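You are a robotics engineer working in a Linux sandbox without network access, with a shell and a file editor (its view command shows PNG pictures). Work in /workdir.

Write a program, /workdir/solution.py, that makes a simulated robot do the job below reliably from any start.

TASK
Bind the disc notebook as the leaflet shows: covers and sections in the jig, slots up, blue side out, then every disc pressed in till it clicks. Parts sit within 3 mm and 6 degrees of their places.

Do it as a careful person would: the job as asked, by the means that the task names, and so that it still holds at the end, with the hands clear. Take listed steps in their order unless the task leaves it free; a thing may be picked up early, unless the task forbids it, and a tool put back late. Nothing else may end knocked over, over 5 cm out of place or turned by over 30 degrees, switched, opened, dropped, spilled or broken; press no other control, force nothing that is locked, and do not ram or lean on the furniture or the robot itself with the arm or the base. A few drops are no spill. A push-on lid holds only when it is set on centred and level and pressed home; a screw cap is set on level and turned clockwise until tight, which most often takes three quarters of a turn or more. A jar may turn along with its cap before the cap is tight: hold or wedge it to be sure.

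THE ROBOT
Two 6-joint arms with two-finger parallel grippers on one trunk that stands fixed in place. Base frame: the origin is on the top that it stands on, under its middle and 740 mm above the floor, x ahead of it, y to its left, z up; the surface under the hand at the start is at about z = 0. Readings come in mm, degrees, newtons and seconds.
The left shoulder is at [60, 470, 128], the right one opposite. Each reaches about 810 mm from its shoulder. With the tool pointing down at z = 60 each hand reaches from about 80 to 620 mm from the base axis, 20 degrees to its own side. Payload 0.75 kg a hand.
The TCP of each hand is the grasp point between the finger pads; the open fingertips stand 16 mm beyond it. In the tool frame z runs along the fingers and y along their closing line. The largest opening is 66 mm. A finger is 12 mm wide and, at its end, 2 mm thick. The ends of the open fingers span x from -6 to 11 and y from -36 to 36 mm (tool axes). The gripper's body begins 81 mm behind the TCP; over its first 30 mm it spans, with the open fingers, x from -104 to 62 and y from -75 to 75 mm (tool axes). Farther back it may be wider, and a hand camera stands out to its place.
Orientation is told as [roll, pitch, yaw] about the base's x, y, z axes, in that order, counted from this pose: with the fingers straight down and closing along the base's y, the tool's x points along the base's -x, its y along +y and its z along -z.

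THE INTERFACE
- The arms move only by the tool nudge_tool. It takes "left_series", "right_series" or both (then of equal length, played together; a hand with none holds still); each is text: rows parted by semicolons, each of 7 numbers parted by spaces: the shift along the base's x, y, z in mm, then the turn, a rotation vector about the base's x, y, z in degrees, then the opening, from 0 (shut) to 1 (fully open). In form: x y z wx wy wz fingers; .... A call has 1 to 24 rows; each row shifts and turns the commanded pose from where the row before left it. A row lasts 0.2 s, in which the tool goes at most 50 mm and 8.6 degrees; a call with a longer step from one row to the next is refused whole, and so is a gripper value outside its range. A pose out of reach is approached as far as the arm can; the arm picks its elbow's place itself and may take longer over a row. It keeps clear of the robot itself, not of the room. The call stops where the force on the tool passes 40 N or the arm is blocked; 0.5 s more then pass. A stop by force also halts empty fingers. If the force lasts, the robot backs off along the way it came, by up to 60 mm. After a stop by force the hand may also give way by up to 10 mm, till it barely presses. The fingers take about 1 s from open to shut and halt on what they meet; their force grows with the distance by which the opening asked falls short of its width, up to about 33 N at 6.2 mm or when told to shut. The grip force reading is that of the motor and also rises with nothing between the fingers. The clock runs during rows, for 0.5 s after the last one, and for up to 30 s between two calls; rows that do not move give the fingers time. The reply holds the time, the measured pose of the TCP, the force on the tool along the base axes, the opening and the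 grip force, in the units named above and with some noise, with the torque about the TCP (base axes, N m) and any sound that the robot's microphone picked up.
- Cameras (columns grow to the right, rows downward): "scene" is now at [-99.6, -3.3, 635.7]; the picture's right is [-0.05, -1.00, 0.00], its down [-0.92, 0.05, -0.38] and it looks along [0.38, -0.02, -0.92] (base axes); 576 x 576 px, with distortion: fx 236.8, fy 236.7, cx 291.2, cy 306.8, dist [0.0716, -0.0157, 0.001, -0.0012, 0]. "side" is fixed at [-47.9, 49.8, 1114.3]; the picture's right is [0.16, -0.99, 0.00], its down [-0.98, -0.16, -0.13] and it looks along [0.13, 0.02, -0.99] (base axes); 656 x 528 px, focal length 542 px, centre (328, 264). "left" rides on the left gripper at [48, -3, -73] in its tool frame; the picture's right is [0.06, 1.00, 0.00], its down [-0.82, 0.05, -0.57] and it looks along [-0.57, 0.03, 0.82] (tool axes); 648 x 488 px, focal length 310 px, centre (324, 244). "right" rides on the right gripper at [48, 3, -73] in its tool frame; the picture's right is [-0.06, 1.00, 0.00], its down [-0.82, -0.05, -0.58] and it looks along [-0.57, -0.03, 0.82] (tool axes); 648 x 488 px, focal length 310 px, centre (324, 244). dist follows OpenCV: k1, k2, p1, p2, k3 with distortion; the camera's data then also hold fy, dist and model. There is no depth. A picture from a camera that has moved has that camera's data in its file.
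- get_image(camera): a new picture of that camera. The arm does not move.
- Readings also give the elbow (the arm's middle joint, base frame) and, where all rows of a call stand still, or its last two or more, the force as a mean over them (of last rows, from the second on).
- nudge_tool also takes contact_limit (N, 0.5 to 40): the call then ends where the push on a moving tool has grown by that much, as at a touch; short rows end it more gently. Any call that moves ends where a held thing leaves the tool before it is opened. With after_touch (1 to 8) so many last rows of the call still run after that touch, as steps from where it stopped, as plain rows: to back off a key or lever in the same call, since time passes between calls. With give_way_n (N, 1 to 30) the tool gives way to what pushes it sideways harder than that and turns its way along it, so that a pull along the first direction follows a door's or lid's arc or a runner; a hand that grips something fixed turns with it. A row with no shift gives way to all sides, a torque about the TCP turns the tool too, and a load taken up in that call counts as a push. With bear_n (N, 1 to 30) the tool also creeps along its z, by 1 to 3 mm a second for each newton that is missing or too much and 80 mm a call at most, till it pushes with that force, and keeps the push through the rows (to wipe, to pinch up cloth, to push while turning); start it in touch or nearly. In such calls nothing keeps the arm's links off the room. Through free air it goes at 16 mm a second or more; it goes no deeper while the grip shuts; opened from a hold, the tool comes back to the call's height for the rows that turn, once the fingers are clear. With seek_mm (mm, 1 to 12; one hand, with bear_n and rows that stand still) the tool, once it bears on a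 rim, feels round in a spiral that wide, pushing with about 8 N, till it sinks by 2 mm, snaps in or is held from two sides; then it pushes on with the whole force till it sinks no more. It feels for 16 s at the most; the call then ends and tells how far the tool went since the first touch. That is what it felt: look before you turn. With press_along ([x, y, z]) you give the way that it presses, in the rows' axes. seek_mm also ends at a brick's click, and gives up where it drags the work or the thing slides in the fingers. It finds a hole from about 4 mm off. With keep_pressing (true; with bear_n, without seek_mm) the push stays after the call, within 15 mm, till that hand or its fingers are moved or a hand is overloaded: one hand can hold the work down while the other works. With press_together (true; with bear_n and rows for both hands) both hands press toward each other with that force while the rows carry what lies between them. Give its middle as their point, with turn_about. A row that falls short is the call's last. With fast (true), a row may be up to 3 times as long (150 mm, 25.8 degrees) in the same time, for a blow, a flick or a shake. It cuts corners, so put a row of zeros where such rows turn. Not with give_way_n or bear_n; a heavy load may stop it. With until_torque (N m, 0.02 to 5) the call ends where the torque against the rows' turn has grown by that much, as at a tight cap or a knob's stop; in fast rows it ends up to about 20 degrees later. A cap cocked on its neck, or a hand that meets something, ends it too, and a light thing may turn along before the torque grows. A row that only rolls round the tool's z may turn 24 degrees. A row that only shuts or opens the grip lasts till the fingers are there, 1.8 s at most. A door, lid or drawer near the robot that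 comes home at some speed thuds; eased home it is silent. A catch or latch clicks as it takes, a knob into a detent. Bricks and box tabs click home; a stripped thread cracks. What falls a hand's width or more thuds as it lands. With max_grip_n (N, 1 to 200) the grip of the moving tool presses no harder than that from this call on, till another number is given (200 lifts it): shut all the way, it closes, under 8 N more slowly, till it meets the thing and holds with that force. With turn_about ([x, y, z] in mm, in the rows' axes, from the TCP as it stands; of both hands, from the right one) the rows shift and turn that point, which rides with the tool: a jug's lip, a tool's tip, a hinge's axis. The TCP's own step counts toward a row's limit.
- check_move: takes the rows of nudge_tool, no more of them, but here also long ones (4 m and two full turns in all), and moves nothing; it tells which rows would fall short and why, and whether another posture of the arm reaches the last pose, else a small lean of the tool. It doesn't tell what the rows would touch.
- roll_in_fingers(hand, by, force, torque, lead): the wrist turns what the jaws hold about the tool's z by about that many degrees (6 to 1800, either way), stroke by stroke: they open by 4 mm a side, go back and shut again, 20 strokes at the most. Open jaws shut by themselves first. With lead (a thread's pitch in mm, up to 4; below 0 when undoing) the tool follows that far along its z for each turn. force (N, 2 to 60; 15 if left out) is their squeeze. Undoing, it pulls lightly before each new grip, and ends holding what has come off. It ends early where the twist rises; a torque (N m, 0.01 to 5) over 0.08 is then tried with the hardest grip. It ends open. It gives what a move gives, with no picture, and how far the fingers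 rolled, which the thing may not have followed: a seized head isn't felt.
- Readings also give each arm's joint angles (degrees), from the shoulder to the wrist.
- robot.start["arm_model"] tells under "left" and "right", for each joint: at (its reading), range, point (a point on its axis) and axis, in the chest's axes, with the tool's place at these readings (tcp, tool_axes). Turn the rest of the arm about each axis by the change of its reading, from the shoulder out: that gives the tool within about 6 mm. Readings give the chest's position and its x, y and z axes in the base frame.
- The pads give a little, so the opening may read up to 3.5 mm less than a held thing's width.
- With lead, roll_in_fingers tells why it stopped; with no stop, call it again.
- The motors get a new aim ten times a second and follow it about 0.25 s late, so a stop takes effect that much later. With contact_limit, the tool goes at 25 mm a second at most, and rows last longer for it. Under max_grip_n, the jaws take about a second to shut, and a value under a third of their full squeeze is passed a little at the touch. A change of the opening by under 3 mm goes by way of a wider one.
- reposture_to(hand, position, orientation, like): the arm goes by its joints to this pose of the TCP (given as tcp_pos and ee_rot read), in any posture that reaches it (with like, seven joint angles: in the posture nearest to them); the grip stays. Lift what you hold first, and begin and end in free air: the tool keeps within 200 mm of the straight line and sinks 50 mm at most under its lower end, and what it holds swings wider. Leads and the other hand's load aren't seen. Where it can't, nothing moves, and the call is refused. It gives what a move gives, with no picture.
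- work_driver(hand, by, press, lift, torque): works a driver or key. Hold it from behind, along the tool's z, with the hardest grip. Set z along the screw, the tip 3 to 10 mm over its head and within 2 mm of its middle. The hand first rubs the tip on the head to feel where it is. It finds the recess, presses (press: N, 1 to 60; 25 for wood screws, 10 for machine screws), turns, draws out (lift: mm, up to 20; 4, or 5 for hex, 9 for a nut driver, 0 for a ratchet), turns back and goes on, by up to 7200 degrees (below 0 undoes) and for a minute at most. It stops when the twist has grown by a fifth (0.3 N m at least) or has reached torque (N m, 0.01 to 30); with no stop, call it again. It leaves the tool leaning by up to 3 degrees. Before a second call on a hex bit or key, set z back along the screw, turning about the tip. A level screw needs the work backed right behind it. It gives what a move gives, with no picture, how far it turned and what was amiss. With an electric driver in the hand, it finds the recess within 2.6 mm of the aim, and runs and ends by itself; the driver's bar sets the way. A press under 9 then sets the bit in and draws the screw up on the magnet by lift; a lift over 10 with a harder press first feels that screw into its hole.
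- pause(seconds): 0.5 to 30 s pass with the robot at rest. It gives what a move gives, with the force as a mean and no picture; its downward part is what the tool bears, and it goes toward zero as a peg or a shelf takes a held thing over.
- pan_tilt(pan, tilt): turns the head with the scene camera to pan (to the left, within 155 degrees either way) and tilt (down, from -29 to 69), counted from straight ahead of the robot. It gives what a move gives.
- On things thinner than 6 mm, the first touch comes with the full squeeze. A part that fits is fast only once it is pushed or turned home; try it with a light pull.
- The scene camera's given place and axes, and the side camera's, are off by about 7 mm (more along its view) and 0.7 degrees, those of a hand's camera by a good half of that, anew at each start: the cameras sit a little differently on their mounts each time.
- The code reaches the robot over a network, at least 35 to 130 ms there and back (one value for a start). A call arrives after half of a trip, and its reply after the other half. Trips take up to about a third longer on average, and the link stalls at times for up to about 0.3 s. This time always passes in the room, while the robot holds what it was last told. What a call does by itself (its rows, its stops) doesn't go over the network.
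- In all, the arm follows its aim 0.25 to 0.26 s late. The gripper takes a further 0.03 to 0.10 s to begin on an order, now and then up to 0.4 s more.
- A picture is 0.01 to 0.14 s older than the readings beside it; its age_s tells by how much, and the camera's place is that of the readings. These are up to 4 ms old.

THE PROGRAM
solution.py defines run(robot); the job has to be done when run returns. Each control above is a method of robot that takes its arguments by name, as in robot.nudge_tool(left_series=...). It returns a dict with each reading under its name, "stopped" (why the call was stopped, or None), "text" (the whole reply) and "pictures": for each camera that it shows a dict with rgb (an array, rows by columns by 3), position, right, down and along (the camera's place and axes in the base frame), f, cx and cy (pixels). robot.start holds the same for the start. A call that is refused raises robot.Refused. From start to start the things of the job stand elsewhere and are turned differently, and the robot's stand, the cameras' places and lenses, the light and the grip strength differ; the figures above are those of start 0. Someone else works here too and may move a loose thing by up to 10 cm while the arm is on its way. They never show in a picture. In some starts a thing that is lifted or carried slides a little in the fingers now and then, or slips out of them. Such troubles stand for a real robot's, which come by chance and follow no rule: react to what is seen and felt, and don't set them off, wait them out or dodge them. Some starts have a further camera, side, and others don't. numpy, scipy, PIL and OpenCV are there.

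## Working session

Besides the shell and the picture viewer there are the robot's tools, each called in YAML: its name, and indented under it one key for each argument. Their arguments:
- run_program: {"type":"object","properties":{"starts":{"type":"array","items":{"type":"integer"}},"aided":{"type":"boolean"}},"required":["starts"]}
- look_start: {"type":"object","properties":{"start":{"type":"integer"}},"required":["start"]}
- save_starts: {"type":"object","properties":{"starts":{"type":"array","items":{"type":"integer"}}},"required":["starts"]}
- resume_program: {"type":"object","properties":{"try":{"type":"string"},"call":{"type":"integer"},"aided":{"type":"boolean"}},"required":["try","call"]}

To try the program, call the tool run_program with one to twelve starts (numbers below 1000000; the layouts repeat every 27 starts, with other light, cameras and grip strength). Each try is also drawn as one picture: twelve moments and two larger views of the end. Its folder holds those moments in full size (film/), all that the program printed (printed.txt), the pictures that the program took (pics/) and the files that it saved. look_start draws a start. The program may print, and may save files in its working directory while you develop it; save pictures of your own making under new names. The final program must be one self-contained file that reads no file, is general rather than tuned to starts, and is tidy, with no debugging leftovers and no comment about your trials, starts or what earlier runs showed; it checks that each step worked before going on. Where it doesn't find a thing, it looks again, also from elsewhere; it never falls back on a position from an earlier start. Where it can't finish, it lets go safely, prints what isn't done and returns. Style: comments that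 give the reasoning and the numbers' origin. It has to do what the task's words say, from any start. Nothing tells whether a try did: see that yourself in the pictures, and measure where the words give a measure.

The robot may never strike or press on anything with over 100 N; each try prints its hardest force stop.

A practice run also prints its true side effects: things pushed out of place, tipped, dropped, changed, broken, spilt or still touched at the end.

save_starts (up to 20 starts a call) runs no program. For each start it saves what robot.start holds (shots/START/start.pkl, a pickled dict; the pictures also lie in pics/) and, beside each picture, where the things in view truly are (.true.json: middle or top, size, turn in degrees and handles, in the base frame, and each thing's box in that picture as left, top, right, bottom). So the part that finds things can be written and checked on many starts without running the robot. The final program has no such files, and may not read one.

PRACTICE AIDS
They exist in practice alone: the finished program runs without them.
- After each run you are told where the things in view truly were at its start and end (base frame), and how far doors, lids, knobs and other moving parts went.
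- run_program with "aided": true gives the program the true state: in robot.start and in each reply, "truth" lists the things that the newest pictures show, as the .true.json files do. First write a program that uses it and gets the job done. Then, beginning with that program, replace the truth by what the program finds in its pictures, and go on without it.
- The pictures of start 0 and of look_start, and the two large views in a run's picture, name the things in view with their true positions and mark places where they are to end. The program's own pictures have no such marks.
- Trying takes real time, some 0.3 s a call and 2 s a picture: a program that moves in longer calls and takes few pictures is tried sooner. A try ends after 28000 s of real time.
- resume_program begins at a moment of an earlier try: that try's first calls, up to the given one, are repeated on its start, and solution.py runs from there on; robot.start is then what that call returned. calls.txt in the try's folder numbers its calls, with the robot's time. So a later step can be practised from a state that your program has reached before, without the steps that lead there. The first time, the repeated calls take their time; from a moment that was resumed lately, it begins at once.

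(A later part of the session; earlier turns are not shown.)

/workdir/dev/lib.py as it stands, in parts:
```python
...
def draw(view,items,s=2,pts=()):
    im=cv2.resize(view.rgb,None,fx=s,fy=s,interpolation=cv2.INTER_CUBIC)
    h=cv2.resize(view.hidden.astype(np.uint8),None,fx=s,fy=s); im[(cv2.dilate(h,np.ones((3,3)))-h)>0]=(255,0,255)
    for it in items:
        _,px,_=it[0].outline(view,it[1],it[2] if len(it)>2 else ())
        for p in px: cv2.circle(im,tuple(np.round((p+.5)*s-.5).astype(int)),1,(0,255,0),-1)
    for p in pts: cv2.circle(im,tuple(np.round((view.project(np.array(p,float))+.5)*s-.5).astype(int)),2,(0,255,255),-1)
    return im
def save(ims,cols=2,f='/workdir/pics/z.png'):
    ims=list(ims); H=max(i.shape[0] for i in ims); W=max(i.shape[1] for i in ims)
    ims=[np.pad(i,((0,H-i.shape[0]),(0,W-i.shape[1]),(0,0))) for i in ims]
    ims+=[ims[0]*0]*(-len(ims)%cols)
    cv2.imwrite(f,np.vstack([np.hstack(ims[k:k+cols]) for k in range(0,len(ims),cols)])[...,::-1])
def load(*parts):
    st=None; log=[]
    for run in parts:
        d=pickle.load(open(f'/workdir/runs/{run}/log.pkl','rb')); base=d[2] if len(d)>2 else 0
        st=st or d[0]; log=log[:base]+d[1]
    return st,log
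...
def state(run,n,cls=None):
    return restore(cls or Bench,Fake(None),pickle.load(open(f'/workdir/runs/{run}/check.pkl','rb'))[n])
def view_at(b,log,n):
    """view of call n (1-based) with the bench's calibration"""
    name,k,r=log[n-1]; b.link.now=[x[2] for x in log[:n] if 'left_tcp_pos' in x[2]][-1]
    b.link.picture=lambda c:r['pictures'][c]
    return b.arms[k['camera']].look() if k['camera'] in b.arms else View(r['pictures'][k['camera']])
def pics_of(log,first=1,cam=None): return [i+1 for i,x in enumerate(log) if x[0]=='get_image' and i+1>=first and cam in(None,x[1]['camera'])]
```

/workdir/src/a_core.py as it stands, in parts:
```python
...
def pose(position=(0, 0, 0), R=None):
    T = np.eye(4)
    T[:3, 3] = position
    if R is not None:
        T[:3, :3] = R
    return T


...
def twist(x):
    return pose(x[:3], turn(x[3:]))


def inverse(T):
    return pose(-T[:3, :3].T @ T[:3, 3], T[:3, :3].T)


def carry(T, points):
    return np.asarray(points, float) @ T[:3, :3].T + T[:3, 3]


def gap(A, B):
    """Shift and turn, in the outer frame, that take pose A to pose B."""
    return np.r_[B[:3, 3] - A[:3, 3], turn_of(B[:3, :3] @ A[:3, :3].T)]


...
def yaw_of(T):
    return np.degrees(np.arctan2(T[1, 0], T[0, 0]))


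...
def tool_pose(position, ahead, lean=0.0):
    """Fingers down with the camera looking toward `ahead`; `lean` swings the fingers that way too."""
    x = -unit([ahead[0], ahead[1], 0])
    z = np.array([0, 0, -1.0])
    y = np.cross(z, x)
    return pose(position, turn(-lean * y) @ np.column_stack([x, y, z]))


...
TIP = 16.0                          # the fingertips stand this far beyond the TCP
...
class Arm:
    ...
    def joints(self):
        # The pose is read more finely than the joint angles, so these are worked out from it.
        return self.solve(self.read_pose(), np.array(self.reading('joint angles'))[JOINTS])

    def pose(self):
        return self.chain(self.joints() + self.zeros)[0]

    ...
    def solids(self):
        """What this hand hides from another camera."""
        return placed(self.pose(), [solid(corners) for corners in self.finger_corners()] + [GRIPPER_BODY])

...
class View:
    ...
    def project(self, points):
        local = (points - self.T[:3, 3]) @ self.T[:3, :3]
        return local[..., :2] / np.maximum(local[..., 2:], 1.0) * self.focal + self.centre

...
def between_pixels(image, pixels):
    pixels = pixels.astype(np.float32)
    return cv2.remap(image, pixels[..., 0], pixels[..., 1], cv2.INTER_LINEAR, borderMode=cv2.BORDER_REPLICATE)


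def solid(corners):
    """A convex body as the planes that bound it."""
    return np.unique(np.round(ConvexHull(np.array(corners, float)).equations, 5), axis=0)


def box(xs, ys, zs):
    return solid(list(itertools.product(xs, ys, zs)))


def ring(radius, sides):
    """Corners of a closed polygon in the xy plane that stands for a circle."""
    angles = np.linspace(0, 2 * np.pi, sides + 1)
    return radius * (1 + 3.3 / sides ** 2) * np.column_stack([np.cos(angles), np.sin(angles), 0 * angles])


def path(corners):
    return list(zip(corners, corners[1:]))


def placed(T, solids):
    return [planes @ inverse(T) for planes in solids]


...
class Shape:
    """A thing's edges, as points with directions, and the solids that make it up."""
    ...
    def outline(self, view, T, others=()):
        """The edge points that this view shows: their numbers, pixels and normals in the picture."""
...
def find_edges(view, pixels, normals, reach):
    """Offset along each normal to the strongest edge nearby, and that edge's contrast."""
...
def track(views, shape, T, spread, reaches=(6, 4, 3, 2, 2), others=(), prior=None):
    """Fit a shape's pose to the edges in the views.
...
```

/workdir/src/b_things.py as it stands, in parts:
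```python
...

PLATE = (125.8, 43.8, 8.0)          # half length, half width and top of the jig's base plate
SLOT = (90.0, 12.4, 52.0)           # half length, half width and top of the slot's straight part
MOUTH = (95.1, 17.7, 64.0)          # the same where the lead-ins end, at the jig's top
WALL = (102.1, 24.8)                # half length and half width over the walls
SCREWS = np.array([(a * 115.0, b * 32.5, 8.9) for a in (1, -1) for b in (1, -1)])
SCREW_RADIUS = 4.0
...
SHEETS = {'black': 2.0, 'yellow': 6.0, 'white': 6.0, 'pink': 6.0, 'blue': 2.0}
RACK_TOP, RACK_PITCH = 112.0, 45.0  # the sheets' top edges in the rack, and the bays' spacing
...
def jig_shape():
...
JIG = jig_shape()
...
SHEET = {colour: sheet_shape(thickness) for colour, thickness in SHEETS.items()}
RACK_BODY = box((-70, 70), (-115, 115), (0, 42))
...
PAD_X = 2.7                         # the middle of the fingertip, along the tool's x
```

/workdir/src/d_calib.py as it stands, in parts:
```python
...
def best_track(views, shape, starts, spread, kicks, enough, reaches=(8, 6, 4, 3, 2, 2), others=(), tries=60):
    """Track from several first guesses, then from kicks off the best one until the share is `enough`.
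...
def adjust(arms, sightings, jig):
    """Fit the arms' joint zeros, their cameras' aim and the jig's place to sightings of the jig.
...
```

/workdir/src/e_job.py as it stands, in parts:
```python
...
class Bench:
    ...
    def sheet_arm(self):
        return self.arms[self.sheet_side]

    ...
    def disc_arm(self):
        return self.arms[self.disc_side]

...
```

View /workdir/pics/z.png

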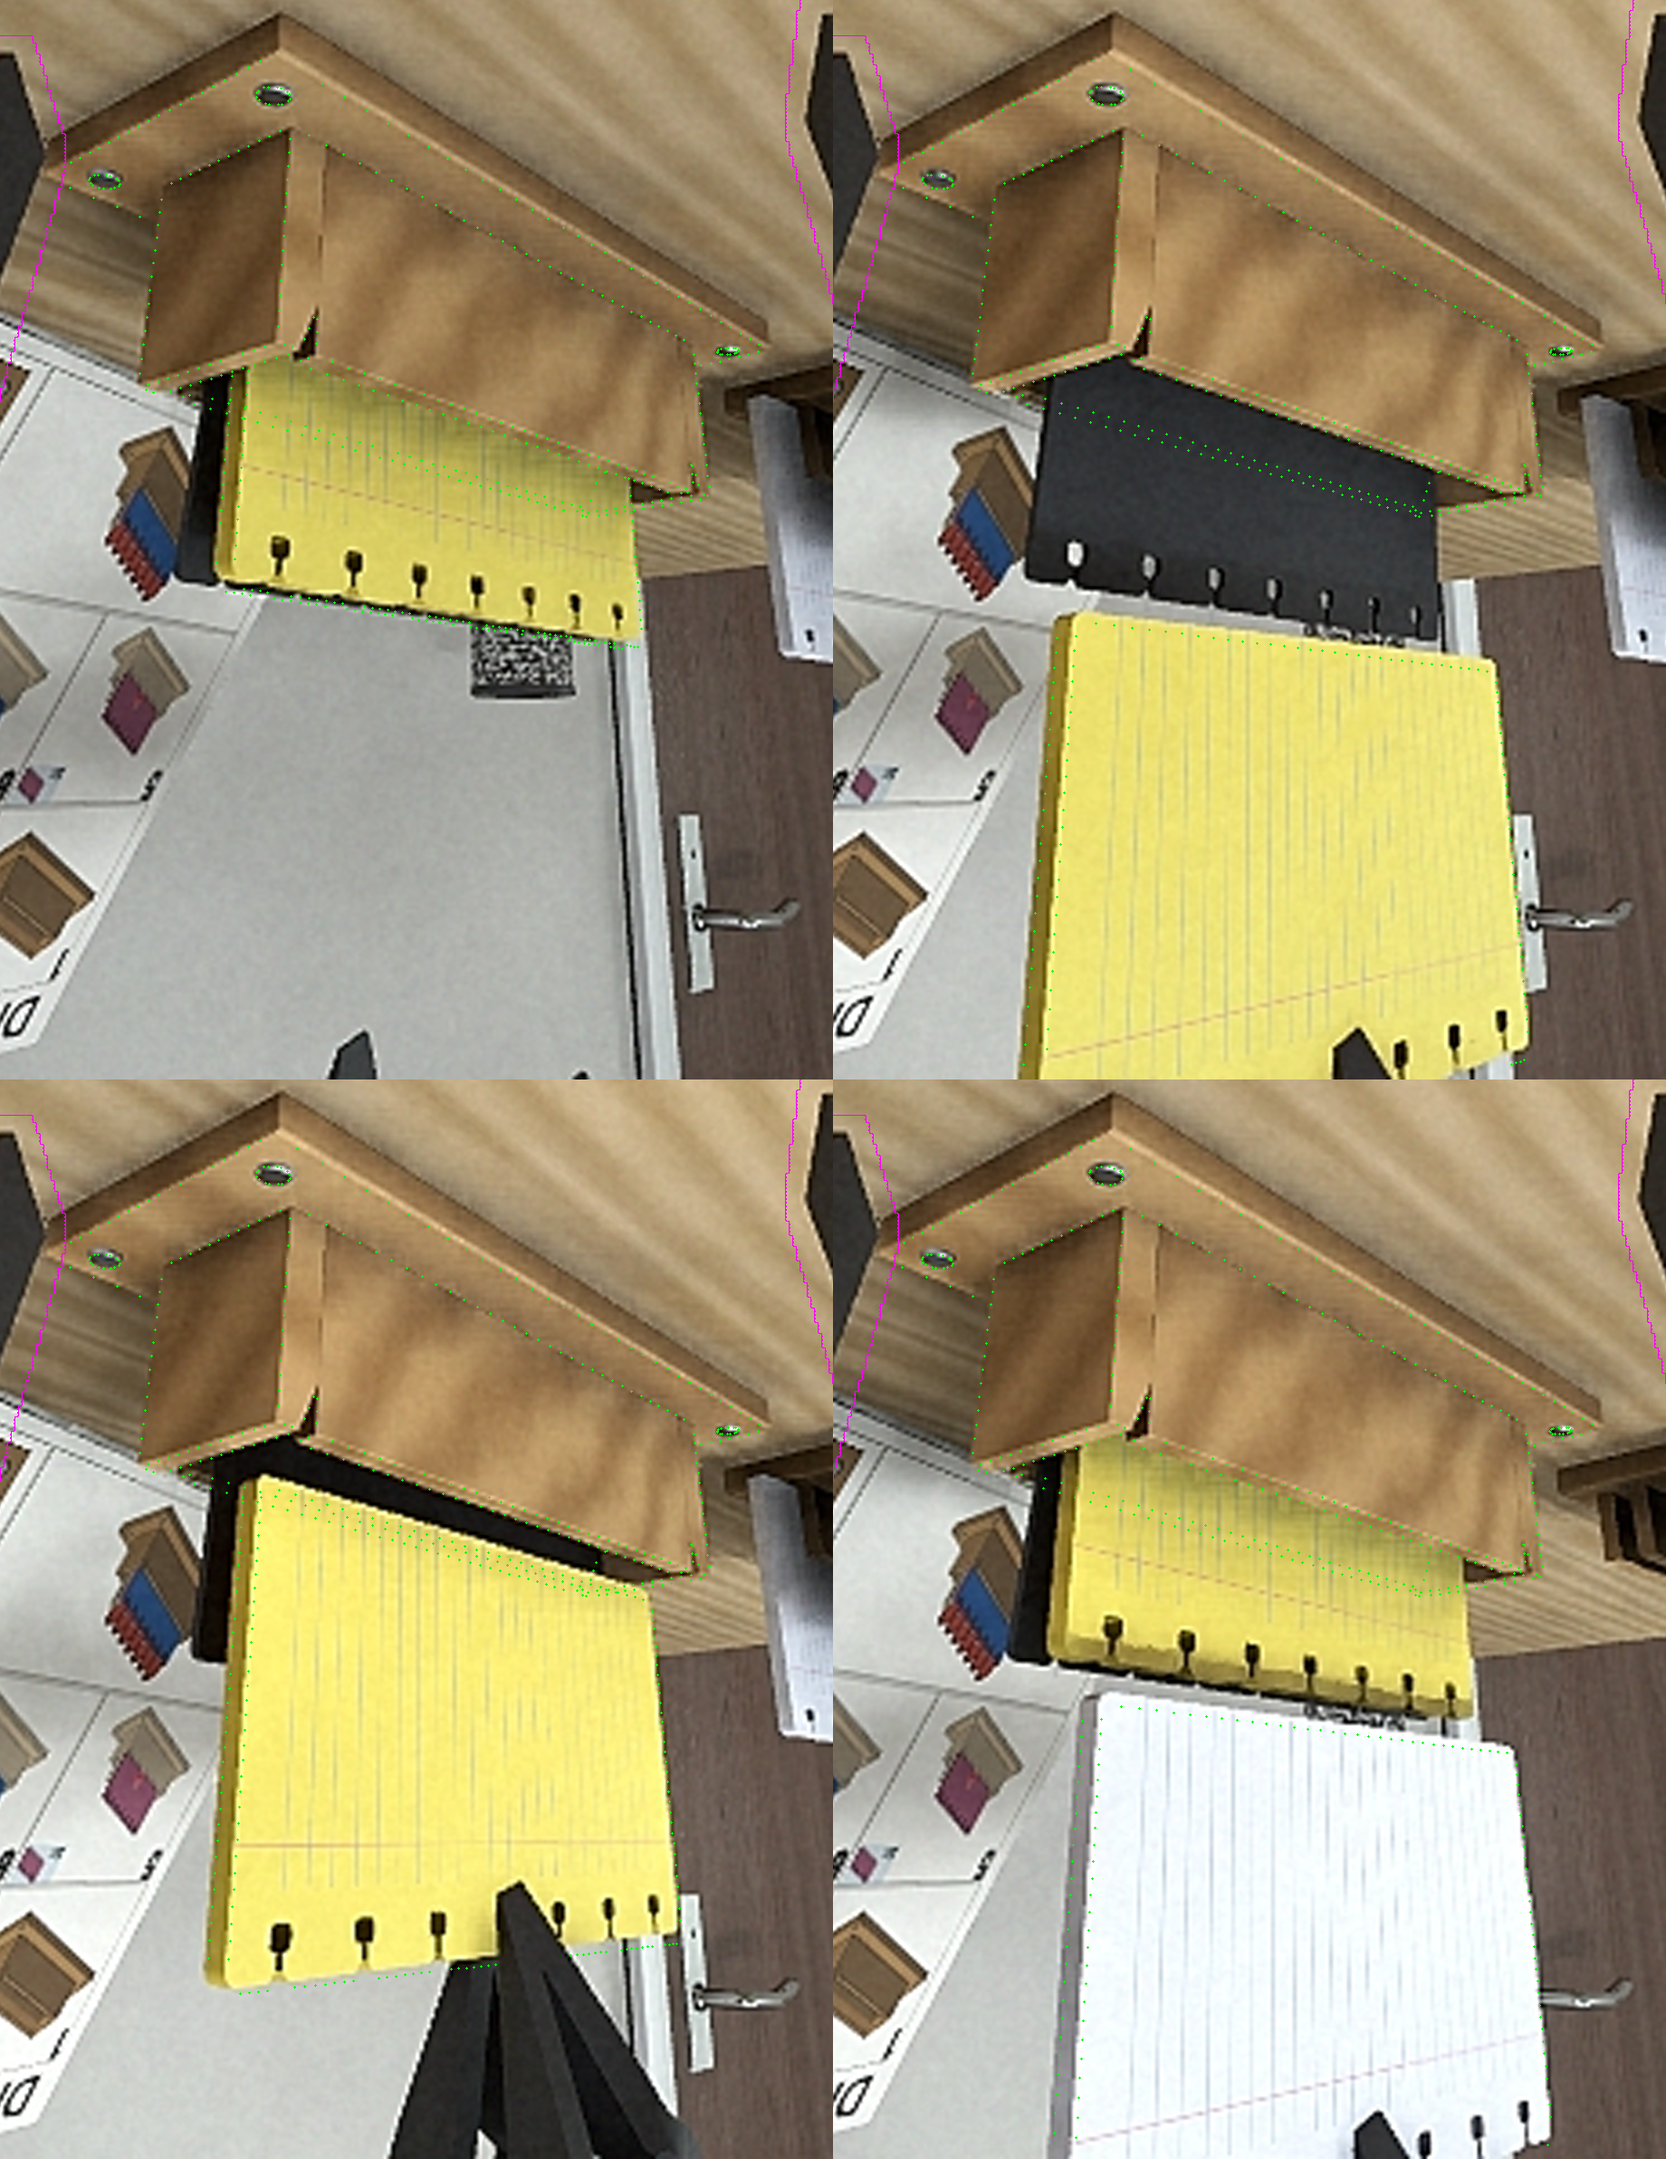

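```bash
cd /workdir; cat > dev/t_jig.py <<'E'
exec(open('/workdir/dev/lib.py').read())
st,log=load('006_start0','009_start0','010_start0')
b=state('010_start0',244)
ns=[n for n in pics_of(log) if 14<n<=48 and log[n-1][1]['camera']!='scene']+[226]
views=[]
for n in ns:
    v=view_at(b,log,n); f=track([v],JIG,b.jig,(5,5,5,1.5,1.5,1.5),(8,6,4,3,2,2))
    print(n,round(f.share,2),gap(b.jig,f.T))
    if f.share>0.6 or n==226: views.append((n,v,f.T))
def model(p):
    global PLATE,SLOT,MOUTH,WALL,SCREWS
    PLATE=(p[0],p[1],p[2]); SLOT=(90.0,p[3],p[4]); MOUTH=(p[5],p[6],p[7]); WALL=(p[8],p[9]); SCREWS=np.array([(a*p[10],c*p[11],p[12]) for a in(1,-1) for c in(1,-1)])
    s=jig_shape(); return s
# lower edge of the plate
for n,v,T in views:
    if n not in(48,226): continue
    for name,e in (('long',[(-120,43.8,0),(120,43.8,0)]),('end',[(125.8*(1 if n==226 else -1),-40,0),(125.8*(1 if n==226 else -1),40,0)])):
        S=Shape([e]); out=[]
        for dz in np.arange(-6,10.1,1):
            seen,px,nr=S.outline(v,T@pose((0,0,dz)))
            out.append(np.mean(np.linalg.norm(between_pixels(v.soft,(px+nr*.5)[None])-between_pixels(v.soft,(px-nr*.5)[None]),axis=2)))
        print(n,name,np.array(out))
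E
python3 dev/t_jig.py
```

```text
15 0.8 [-0.09 -0.46 -0.37 -0.26  0.26  0.01]
17 0.85 [-0.07 -0.43 -0.37  0.04  0.03  0.10]
19 0.83 [ 0.00  0.56  0.52  0.07 -0.14 -0.03]
21 0.85 [ 0.25  0.19  0.04  0.05 -0.02 -0.01]
23 0.0 [0.00 0.00 0.00 0.00 0.00 0.00]
25 0.88 [ 0.25  0.54 -1.40 -0.11 -0.19  0.04]
27 0.88 [-0.06 -0.05 -0.80 -0.03 -0.02  0.01]
29 0.89 [-0.35  0.17 -0.79 -0.00 -0.00  0.05]
31 0.89 [-0.04 -0.04 -0.47 -0.18 -0.04  0.00]
33 0.86 [-0.21  0.18 -0.11  0.15  0.10 -0.01]
35 0.9 [-0.11  0.60 -0.54 -0.01  0.18  0.04]
37 0.87 [-0.46  0.23 -0.27  0.19  0.16 -0.03]
39 0.88 [ 0.06  0.11 -0.01 -0.02  0.08  0.03]
41 0.88 [-0.06  0.15  0.12  0.38  0.15  0.01]
43 0.85 [-0.11 -0.47 -0.16  0.07  0.21  0.00]
45 0.8 [ 0.50 -0.16  0.50  0.01 -0.47 -0.06]
48 0.79 [ 2.33  1.57 -0.90  0.05  0.08  0.44]
226 0.62 [ 1.57 -2.01 -0.08  0.31  0.15 -0.13]
48 long [0.89 1.64 1.40 0.68 0.41 0.38 0.39 0.39 0.36 0.36 0.89 1.91 1.90 0.56 1.04 0.81 0.24]
48 end [0.47 0.53 1.69 3.01 1.90 0.29 0.45 0.31 0.32 0.37 0.28 0.27 0.85 2.32 2.77 1.08 0.17]
226 long [1.07 1.58 1.46 0.68 0.20 0.34 0.39 0.38 0.41 0.69 1.19 1.57 1.08 0.30 0.48 0.35 0.14]
226 end [0.47 0.51 1.28 2.59 2.27 0.69 0.25 0.31 0.28 0.28 0.25 0.38 1.10 2.04 2.22 1.37 0.44]
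```

```bash
cd /workdir; cat > dev/t_jig.py <<'E'
exec(open('/workdir/dev/lib.py').read())
st,log=load('006_start0','009_start0','010_start0')
b=state('010_start0',244)
ns=[n for n in pics_of(log) if 14<n<=48 and n!=23 and log[n-1][1]['camera']!='scene']+[226]
V={}
for n in ns:
    v=view_at(b,log,n); f=track([v],JIG,b.jig,(5,5,5,1.5,1.5,1.5),(8,6,4,3,2,2))
    v.T=pose((0,0,2))@inverse(f.T)@v.T; V[n]=v
names='px py pz sx sy sz mx my top wx wy cx cy cz r'.split()
p0=np.array([125.8,44.5,10,90,12.4,54,95.1,17.7,66,102.1,24.8,115,32.5,10.9,4.0])
def edges(p):
    px,py,pz,sx,sy,sz,mx,my,top,wx,wy,cx,cy,cz,r=p; E=[]; solids=[box((-px,px),(-py,py),(0,pz))]
    for a in (1,-1):
        solids.append(solid([(a * x, y, z) for y in (wy, -wy) for x, z in ((sx, pz), (wx, pz), (wx, top), (mx, top), (sx, sz))]))
        solids.append(solid([(x, a * y, z) for x in (sx, -sx) for y, z in ((sy, pz), (wy, pz), (wy, top), (my, top), (sy, sz))]))
        E += [[(a * x, -y, z), (a * x, y, z)] for x, y, z in ((px,py,pz),(px,py,0), (wx, wy, top), (mx, wy, top), (wx, wy, pz), (sx, wy, sz))]
        E += [[(-x, a * y, z), (x, a * y, z)] for x, y, z in ((px,py,pz),(px,py,0), (sx, wy, top), (sx, my, top), (wx, wy, pz))]
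        for c in (1, -1):
            E += path(np.array([(wx, wy, pz), (wx, wy, top), (mx, wy, top), (sx, wy, sz), (sx, wy, top), (sx, my, top),(sx,sy,sz), (sx, sy, sz - 20)]) * (a, c, 1))
            E += path(np.array([a*cx,c*cy,cz])+ring(r,8))
    return np.array(E,float),solids
S0=Shape(*edges(p0)); E0=edges(p0)[0]
frac=np.linalg.norm(S0.points-E0[S0.labels,0],axis=1)/np.linalg.norm(E0[S0.labels,1]-E0[S0.labels,0],axis=1)
dP=[]
def pts(p):
    E=edges(p)[0]; return E[S0.labels,0]+frac[:,None]*(E[S0.labels,1]-E[S0.labels,0])
dP=np.array([pts(p0+e)-pts(p0) for e in np.eye(len(p0))])
# sheets seen by the resting observer
SH=[]
for n in pics_of(log,60,'right'):
    if n>212: break
    for t in log[n-1][2]['truth']:
        c=t['name'].split()[0]
        if c in SHEETS and t['centre'][2]>100 and abs(t['centre'][1]+50)<10:
            v=view_at(b,log,n); SH.append((n,c,v,np.array([t['centre'][1]+50,204.7-t['centre'][0],t['centre'][2]]),b.sheet_arm.solids()[:2]))
print(len(SH))
x=np.zeros(len(p0)+6*len(ns)+2+6*len(SH))
def un(x): return p0+x[:15],{n:V[n].T@twist(x[15+6*i:21+6*i]) for i,n in enumerate(ns)},x[15+6*len(ns):17+6*len(ns)],x[17+6*len(ns):].reshape(-1,6)
def proj(v,T,P):
    w=copy.copy(v); w.T=T; return w.project(P)
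for reach in (4,3,2,2,1.5):
    p,Ts,off,sx=un(x); S=Shape(*edges(p0)); S.points=pts(p); S.solids=edges(p)[1]; M=[]; N=[]
    for n in ns:
        v=copy.copy(V[n]); v.T=Ts[n]
        oth=[box((-89,89),(-11,11),(12,112))] if n==226 else []
        seen,px,nr=S.outline(v,np.eye(4),oth); o,cst=find_edges(v,px,nr,reach); M.append((n,seen,px+nr*o[:,None],nr,np.clip(cst/.6,0,1)))
    for k,(n,c,v,pp,hide) in enumerate(SH):
        v.T=Ts[48]; T=pose(pp+(*off,0))@twist(sx[k])@pose((0,0,50))
        seen,px,nr=SHEET[c].outline(v,T,placed(inverse(b.jig),hide)+S.solids); o,cst=find_edges(v,px,nr,reach); N.append((seen,px+nr*o[:,None],nr,np.clip(cst/.6,0,1)))
    def res(x,split=False):
        p,Ts,off,sx=un(x); P=S0.points+np.tensordot(p-p0,dP,1); r=[]
        for n,seen,q,nr,w in M: r.append(((proj(V[n],Ts[n],P[seen])-q)*nr).sum(1)*w*(2 if n in(48,226) else 1))
        for k,(seen,q,nr,w) in enumerate(N):
            n,c,v,pp,_=SH[k]; T=pose(pp+(*off,0))@twist(sx[k])@pose((0,0,50))
            r.append(((proj(v,Ts[48],carry(T,SHEET[c].points[seen]))-q)*nr).sum(1)*w*.5)
        if split: return r
        r=np.concatenate(r); r=np.sign(r)*np.sqrt(0.25*np.log1p((r/.5)**2))
        return np.r_[r,(sx/(0.3,0.3,0.3,1,1,1)).ravel(),x[:15]/3]
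    x=least_squares(res,x,max_nfev=8).x
    p,Ts,off,sx=un(x); print(reach,' '.join(f'{a}={v:.2f}' for a,v in zip(names,p)),off,sx[:,:3].std(0),sx[:,:3].mean(0))
r=res(x,True); print([round(float(np.mean(np.abs(q)<0.5)),2) for q in r])
S=Shape(*edges(p)); ims=[]
for n in (48,226,15,41):
    v=copy.copy(V[n]); v.T=Ts[n]; im=draw(v,[(S,np.eye(4))],3); px=v.project(S.points).mean(0)*3; a,c=int(np.clip(px[0]-450,0,3*648-900)),int(np.clip(px[1]-350,0,3*488-700)); ims.append(im[c:c+700,a:a+900])
save(ims)
E
time python3 dev/t_jig.py
```

```text
15
4 px=124.05 py=44.71 pz=10.17 sx=88.81 sy=12.54 sz=53.70 mx=93.88 my=17.46 top=65.98 wx=100.76 wy=24.39 cx=113.50 cy=31.81 cz=12.09 r=3.92 [ 5.36 -4.59] [0.15 0.16 0.19] [-0.00  0.00  0.00]
3 px=123.17 py=44.41 pz=10.09 sx=88.20 sy=12.46 sz=53.21 mx=93.23 my=17.33 top=65.40 wx=100.08 wy=24.22 cx=112.69 cy=31.53 cz=12.09 r=3.88 [ 4.59 -3.67] [0.15 0.16 0.12] [-0.00 -0.00  0.01]
2 px=122.78 py=44.27 pz=10.06 sx=87.95 sy=12.42 sz=52.95 mx=92.96 my=17.28 top=65.10 wx=99.79 wy=24.15 cx=112.33 cy=31.41 cz=12.04 r=3.89 [ 4.04 -3.08] [0.13 0.16 0.18] [0.00 0.00 0.01]
2 px=122.76 py=44.26 pz=10.05 sx=87.94 sy=12.42 sz=52.94 mx=92.95 my=17.28 top=65.07 wx=99.78 wy=24.14 cx=112.30 cy=31.39 cz=12.03 r=3.89 [ 3.95 -2.99] [0.14 0.16 0.20] [0.00 0.00 0.01]
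1.5 px=122.76 py=44.26 pz=10.04 sx=87.95 sy=12.41 sz=52.89 mx=92.96 my=17.28 top=65.04 wx=99.79 wy=24.15 cx=112.30 cy=31.37 cz=11.99 r=3.92 [ 3.91 -2.97] [0.13 0.15 0.20] [-0.00  0.00  0.01]
[0.81, 0.82, 0.85, 0.85, 0.85, 0.89, 0.88, 0.87, 0.88, 0.89, 0.9, 0.92, 0.88, 0.84, 0.83, 0.57, 0.57, 0.84, 0.91, 0.9, 0.99, 1.0, 0.88, 1.0, 1.0, 1.0, 1.0, 0.99, 1.0, 1.0, 0.98, 0.99]
real	0m19.684s
user	0m28.961s
sys	0m0.501s
```

View /workdir/pics/z.png

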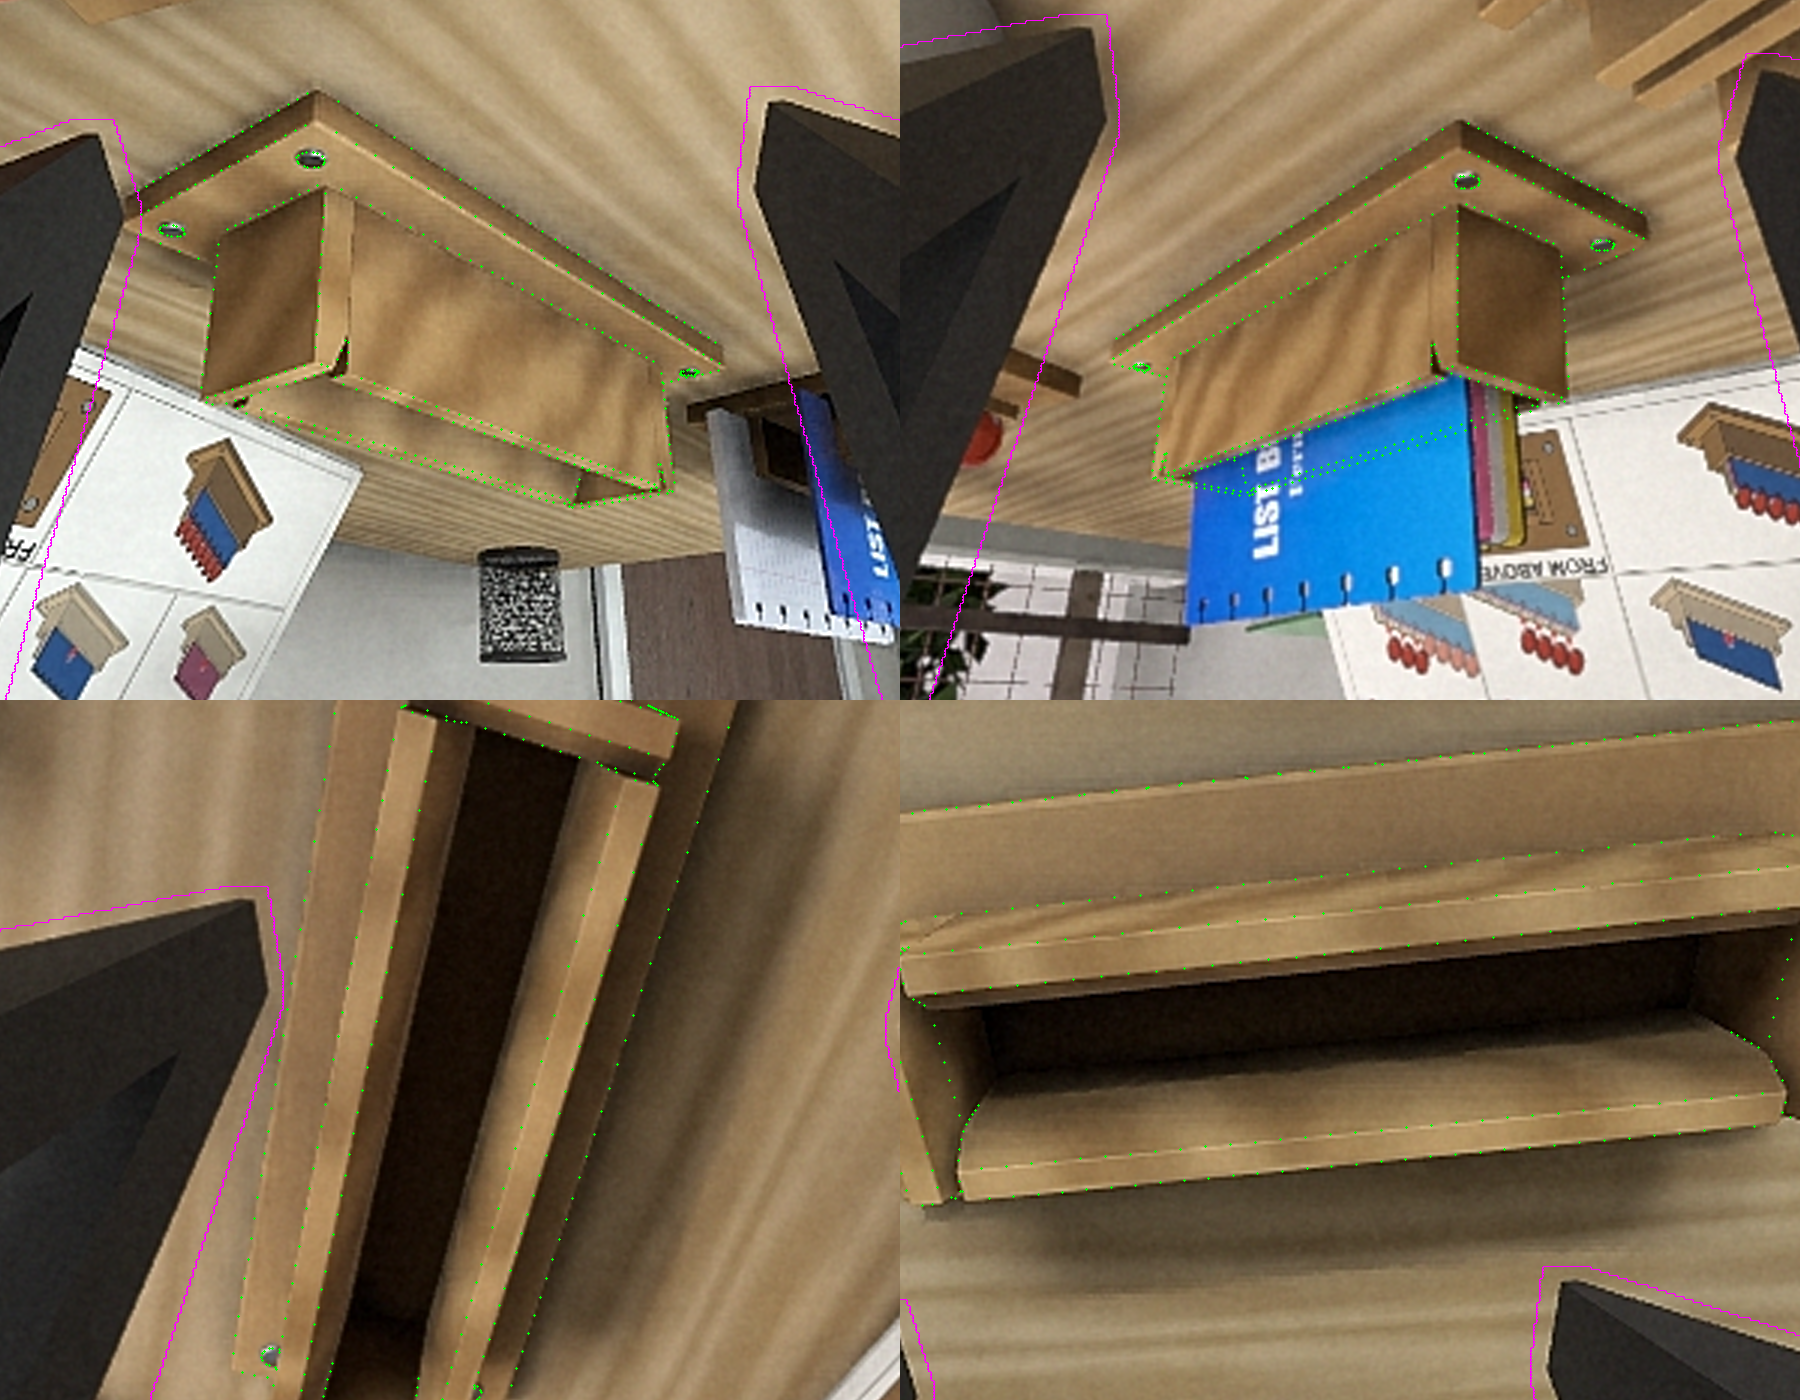

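```bash
cd /workdir; sed -i "s/names='px py pz sx sy sz mx my top wx wy cx cy cz r'/names='px py pz sx sy sz mx my top wx wy cx cy cz wz'/; s/32.5,10.9,4.0\])/32.5,12,11.5])/; s/cx,cy,cz,r=p;/cx,cy,cz,wz=p; r=4.0;/; s/(mx, wy, top), (wx, wy, pz), (sx, wy, sz))/(mx, wy, top), (wx, wy, wz), (sx, wy, sz))/; s/(sx, my, top), (wx, wy, pz))\]/(sx, my, top), (wx, wy, wz))]/; s/x\[:15\]\/3\]/x[:15]\/3,(off-(0,0.3))\/0.02]/" dev/t_jig.py; time python3 dev/t_jig.py
```

```text
15
4 px=124.58 py=44.91 pz=9.80 sx=89.26 sy=12.61 sz=53.67 mx=94.35 my=17.54 top=65.96 wx=101.28 wy=24.49 cx=114.01 cy=31.94 cz=12.05 wz=11.12 [0.00 0.30] [0.14 0.15 0.23] [ 0.00 -0.05  0.08]
3 px=123.87 py=44.66 pz=9.72 sx=88.76 sy=12.53 sz=53.10 mx=93.82 my=17.43 top=65.40 wx=100.73 wy=24.35 cx=113.33 cy=31.69 cz=11.88 wz=10.98 [0.00 0.30] [0.14 0.16 0.25] [ 0.02 -0.04  0.09]
2 px=123.70 py=44.59 pz=9.65 sx=88.66 sy=12.52 sz=52.90 mx=93.71 my=17.41 top=65.14 wx=100.61 wy=24.32 cx=113.17 cy=31.59 cz=11.75 wz=10.90 [0.00 0.30] [0.14 0.15 0.20] [ 0.03 -0.05  0.12]
2 px=123.75 py=44.60 pz=9.57 sx=88.71 sy=12.53 sz=52.78 mx=93.77 my=17.42 top=65.01 wx=100.67 wy=24.33 cx=113.21 cy=31.59 cz=11.65 wz=10.84 [0.00 0.30] [0.14 0.15 0.19] [ 0.04 -0.05  0.14]
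1.5 px=123.89 py=44.65 pz=9.49 sx=88.82 sy=12.54 sz=52.69 mx=93.88 my=17.44 top=64.93 wx=100.79 wy=24.36 cx=113.31 cy=31.61 cz=11.56 wz=10.77 [0.00 0.30] [0.12 0.13 0.18] [ 0.05 -0.05  0.15]
[0.81, 0.84, 0.85, 0.86, 0.86, 0.88, 0.89, 0.88, 0.86, 0.92, 0.9, 0.92, 0.88, 0.85, 0.81, 0.54, 0.6, 0.81, 0.84, 0.84, 1.0, 0.96, 0.89, 1.0, 0.94, 0.94, 0.93, 0.93, 0.94, 1.0, 0.94, 0.96]
real	0m17.487s
user	0m25.407s
sys	0m0.431s
```

```bash
cd /workdir; python3 - <<'E'
s=open('src/b_things.py').read()
s=s.replace("PLATE = (125.8, 43.8, 8.0) ","PLATE = (124.7, 44.9, 10.0)")
s=s.replace("SLOT = (90.0, 12.4, 52.0)","SLOT = (89.6, 12.6, 53.0)").replace("MOUTH = (95.1, 17.7, 64.0)","MOUTH = (94.5, 17.5, 65.3)").replace("WALL = (102.1, 24.8)","WALL = (101.4, 24.5)")
s=s.replace("(a * 115.0, b * 32.5, 8.9)","(a * 114.0, b * 31.8, 11.6)")
open('src/b_things.py','w').write(s)
E
cat > dev/t_scale.py <<'E'
exec(open('/workdir/dev/lib.py').read())
st,log=load('006_start0','009_start0','010_start0')
J0=copy.deepcopy(JIG)
for sc in (0.994,1.0,1.007,1.014):
    JIG.points=J0.points*sc
    b=state('010_start0',244); S=[]
    for n in pics_of(log):
        if not 14<n<=48 and n!=226 or n==23 or log[n-1][1]['camera']=='scene': continue
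        v=view_at(b,log,n); arm=b.arms[log[n-1][1]['camera']]
        f=track([v],JIG,b.jig@pose((0,0,-1.5)),(20,20,20,5,5,5),(6,4,3,2,2),others=placed(b.jig,[box((-89,89),(-11,11),(12,112))]) if n==226 else ())
        S.append((arm.side,arm.joints(),inverse(v.T)@f.T,f.covariance,f.share))
    b.jig,mis=adjust(b.arms,[s[:4] for s in S],b.jig)
    print(sc,'share',np.mean([s[4] for s in S]).round(3),'misfit',np.sqrt(np.mean(mis**2)).round(3),mis[-2:],b.jig[:2,3],yaw_of(b.jig))
    # hand against truth while holding sheets
    G=tool_pose((0,0,-15),(-1,0),15)@pose((-PAD_X,0,-TIP))
    out=[]
    for c,n in (('yellow',84),('white',115),('pink',147),('blue',179)):
        vs=[view_at(b,log,n-2),view_at(b,log,n)]; T=b.rack@pose((0,RACK_PITCH*b.bays[c],RACK_TOP))
        f=best_track(vs,SHEET[c],[T],(4,4,2,2,1,2),(3,3,1,1,0.3,1),0.85,others=placed(b.rack,[RACK_BODY]),tries=15); out.append(f.T[2,3])
    print('   rack tops',np.array(out))
    view_at(b,log,243); print('   seat',(inverse(b.jig)@b.disc_arm.pose()@pose((PAD_X,0,TIP)))[:3,3]+(0,0,2),[t['centre'] for t in log[242][2]['truth'] if 'binding' in t['name'] and t['centre'][2]>60])
E
python3 dev/t_scale.py; python3 dev/t_scene.py | awk '{print $1,$(NF-7),$(NF-6),$(NF-4),$(NF-2)}' | paste - - -
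```

```text
0.994 share 0.881 misfit 0.563 [0.92 1.02] [209.34 -47.45] 90.41017776016145
   rack tops [112.11 111.10 111.68 110.86]
   seat [ 76.34  -0.00 138.60] [[207.0, 26.0, 141.0]]
1.0 share 0.888 misfit 0.423 [0.50 0.64] [209.81 -47.23] 90.34657608418692
   rack tops [112.63 111.65 112.11 111.41]
   seat [ 75.82  -0.16 140.14] [[207.0, 26.0, 141.0]]
1.007 share 0.893 misfit 0.488 [0.42 0.49] [210.27 -47.08] 90.28054578975008
   rack tops [113.31 112.39 112.89 112.06]
   seat [ 75.25  -0.37 141.99] [[207.0, 26.0, 141.0]]
1.014 share 0.887 misfit 0.73 [1.05 0.82] [210.65 -46.97] 90.21389608187332
   rack tops [113.99 113.05 113.58 112.87]
   seat [ 74.69  -0.60 143.82] [[207.0, 26.0, 141.0]]
0 0.62 0.37 1.00 6.2	1 0.67 0.39 0.99 23.3	2 0.68 0.40 0.99 6.4
3 0.70 0.39 0.99 4.1	4 0.59 0.35 0.99 18.2	5 0.57 0.37 0.99 14.0
6 0.65 0.36 1.00 11.2	7 0.67 0.39 0.98 9.9	8 0.64 0.26 0.99 6.9
9 0.62 0.41 0.97 12.1	10 0.63 0.36 0.99 7.0	11 0.68 0.00 0.98 4.4
12 0.65 0.40 1.00 18.7	13 0.58 0.33 0.99 12.0	14 0.66 0.39 0.99 9.0
15 0.64 0.30 0.99 15.4	16 0.57 0.35 0.99 8.4	17 0.68 0.42 0.99 17.2
18 0.69 0.37 0.99 16.6	19 0.70 0.38 1.00 5.4	20 0.60 0.36 0.99 4.5
21 0.66 0.39 0.99 15.9	22 0.63 0.42 1.00 13.3	23 0.67 0.43 0.99 8.4
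24 0.69 0.36 0.99 2.1	25 0.62 0.36 0.98 13.4	26 0.64 0.39 1.00 5.3
```

```bash
cd /workdir; python3 - <<'E'
s=open('src/b_things.py').read()
s=s.replace("(124.7, 44.9, 10.0)","(125.0, 45.0, 10.0)").replace("(89.6, 12.6, 53.0)","(89.8, 12.6, 53.0)").replace("(94.5, 17.5, 65.3)","(94.7, 17.5, 65.5)").replace("(101.4, 24.5)","(101.6, 24.5)").replace("(a * 114.0, b * 31.8, 11.6)","(a * 114.2, b * 31.9, 11.6)")
open('src/b_things.py','w').write(s)
E
cat > dev/t_x.py <<'E'
exec(open('/workdir/dev/lib.py').read())
st,log=load('006_start0','009_start0')
b=state('009_start0',212)
save([view_at(b,log,n).rgb for n in (50,52,113,115,177,179)],3)
E
python3 dev/t_x.py
```

```text
(no output)
```

View /workdir/pics/z.png

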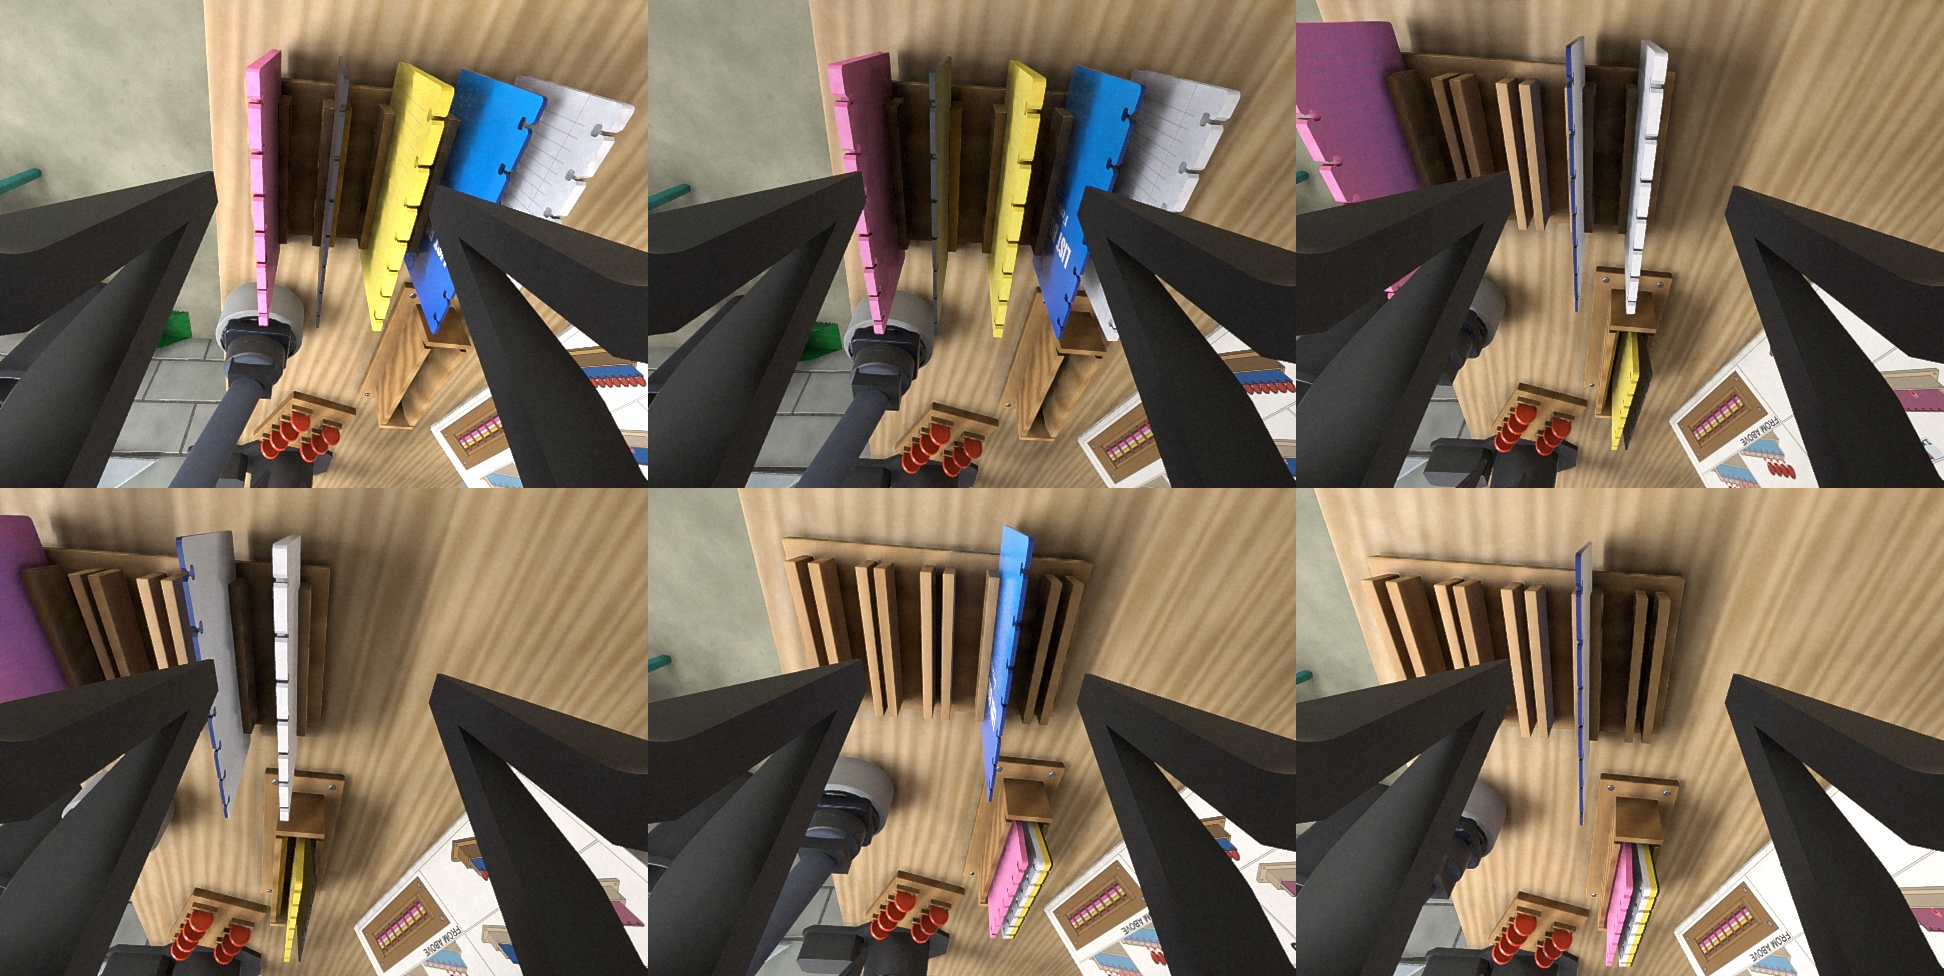

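```bash
cd /workdir; cat > dev/t_x.py <<'E'
exec(open('/workdir/dev/lib.py').read())
st,log=load('006_start0','009_start0','010_start0')
b=state('010_start0',244)
print([(n,log[n-1][1]['camera']) for n in pics_of(log,212)])
ims=[view_at(b,log,n).rgb for n in (224,229,235,238,243,244)]
save(ims,3)
E
python3 dev/t_x.py
```

```text
[(212, 'left'), (221, 'right'), (224, 'left'), (226, 'left'), (229, 'right'), (231, 'right'), (235, 'right'), (238, 'right'), (243, 'right'), (244, 'left'), (248, 'left'), (251, 'left'), (254, 'left'), (257, 'left'), (261, 'left')]
```

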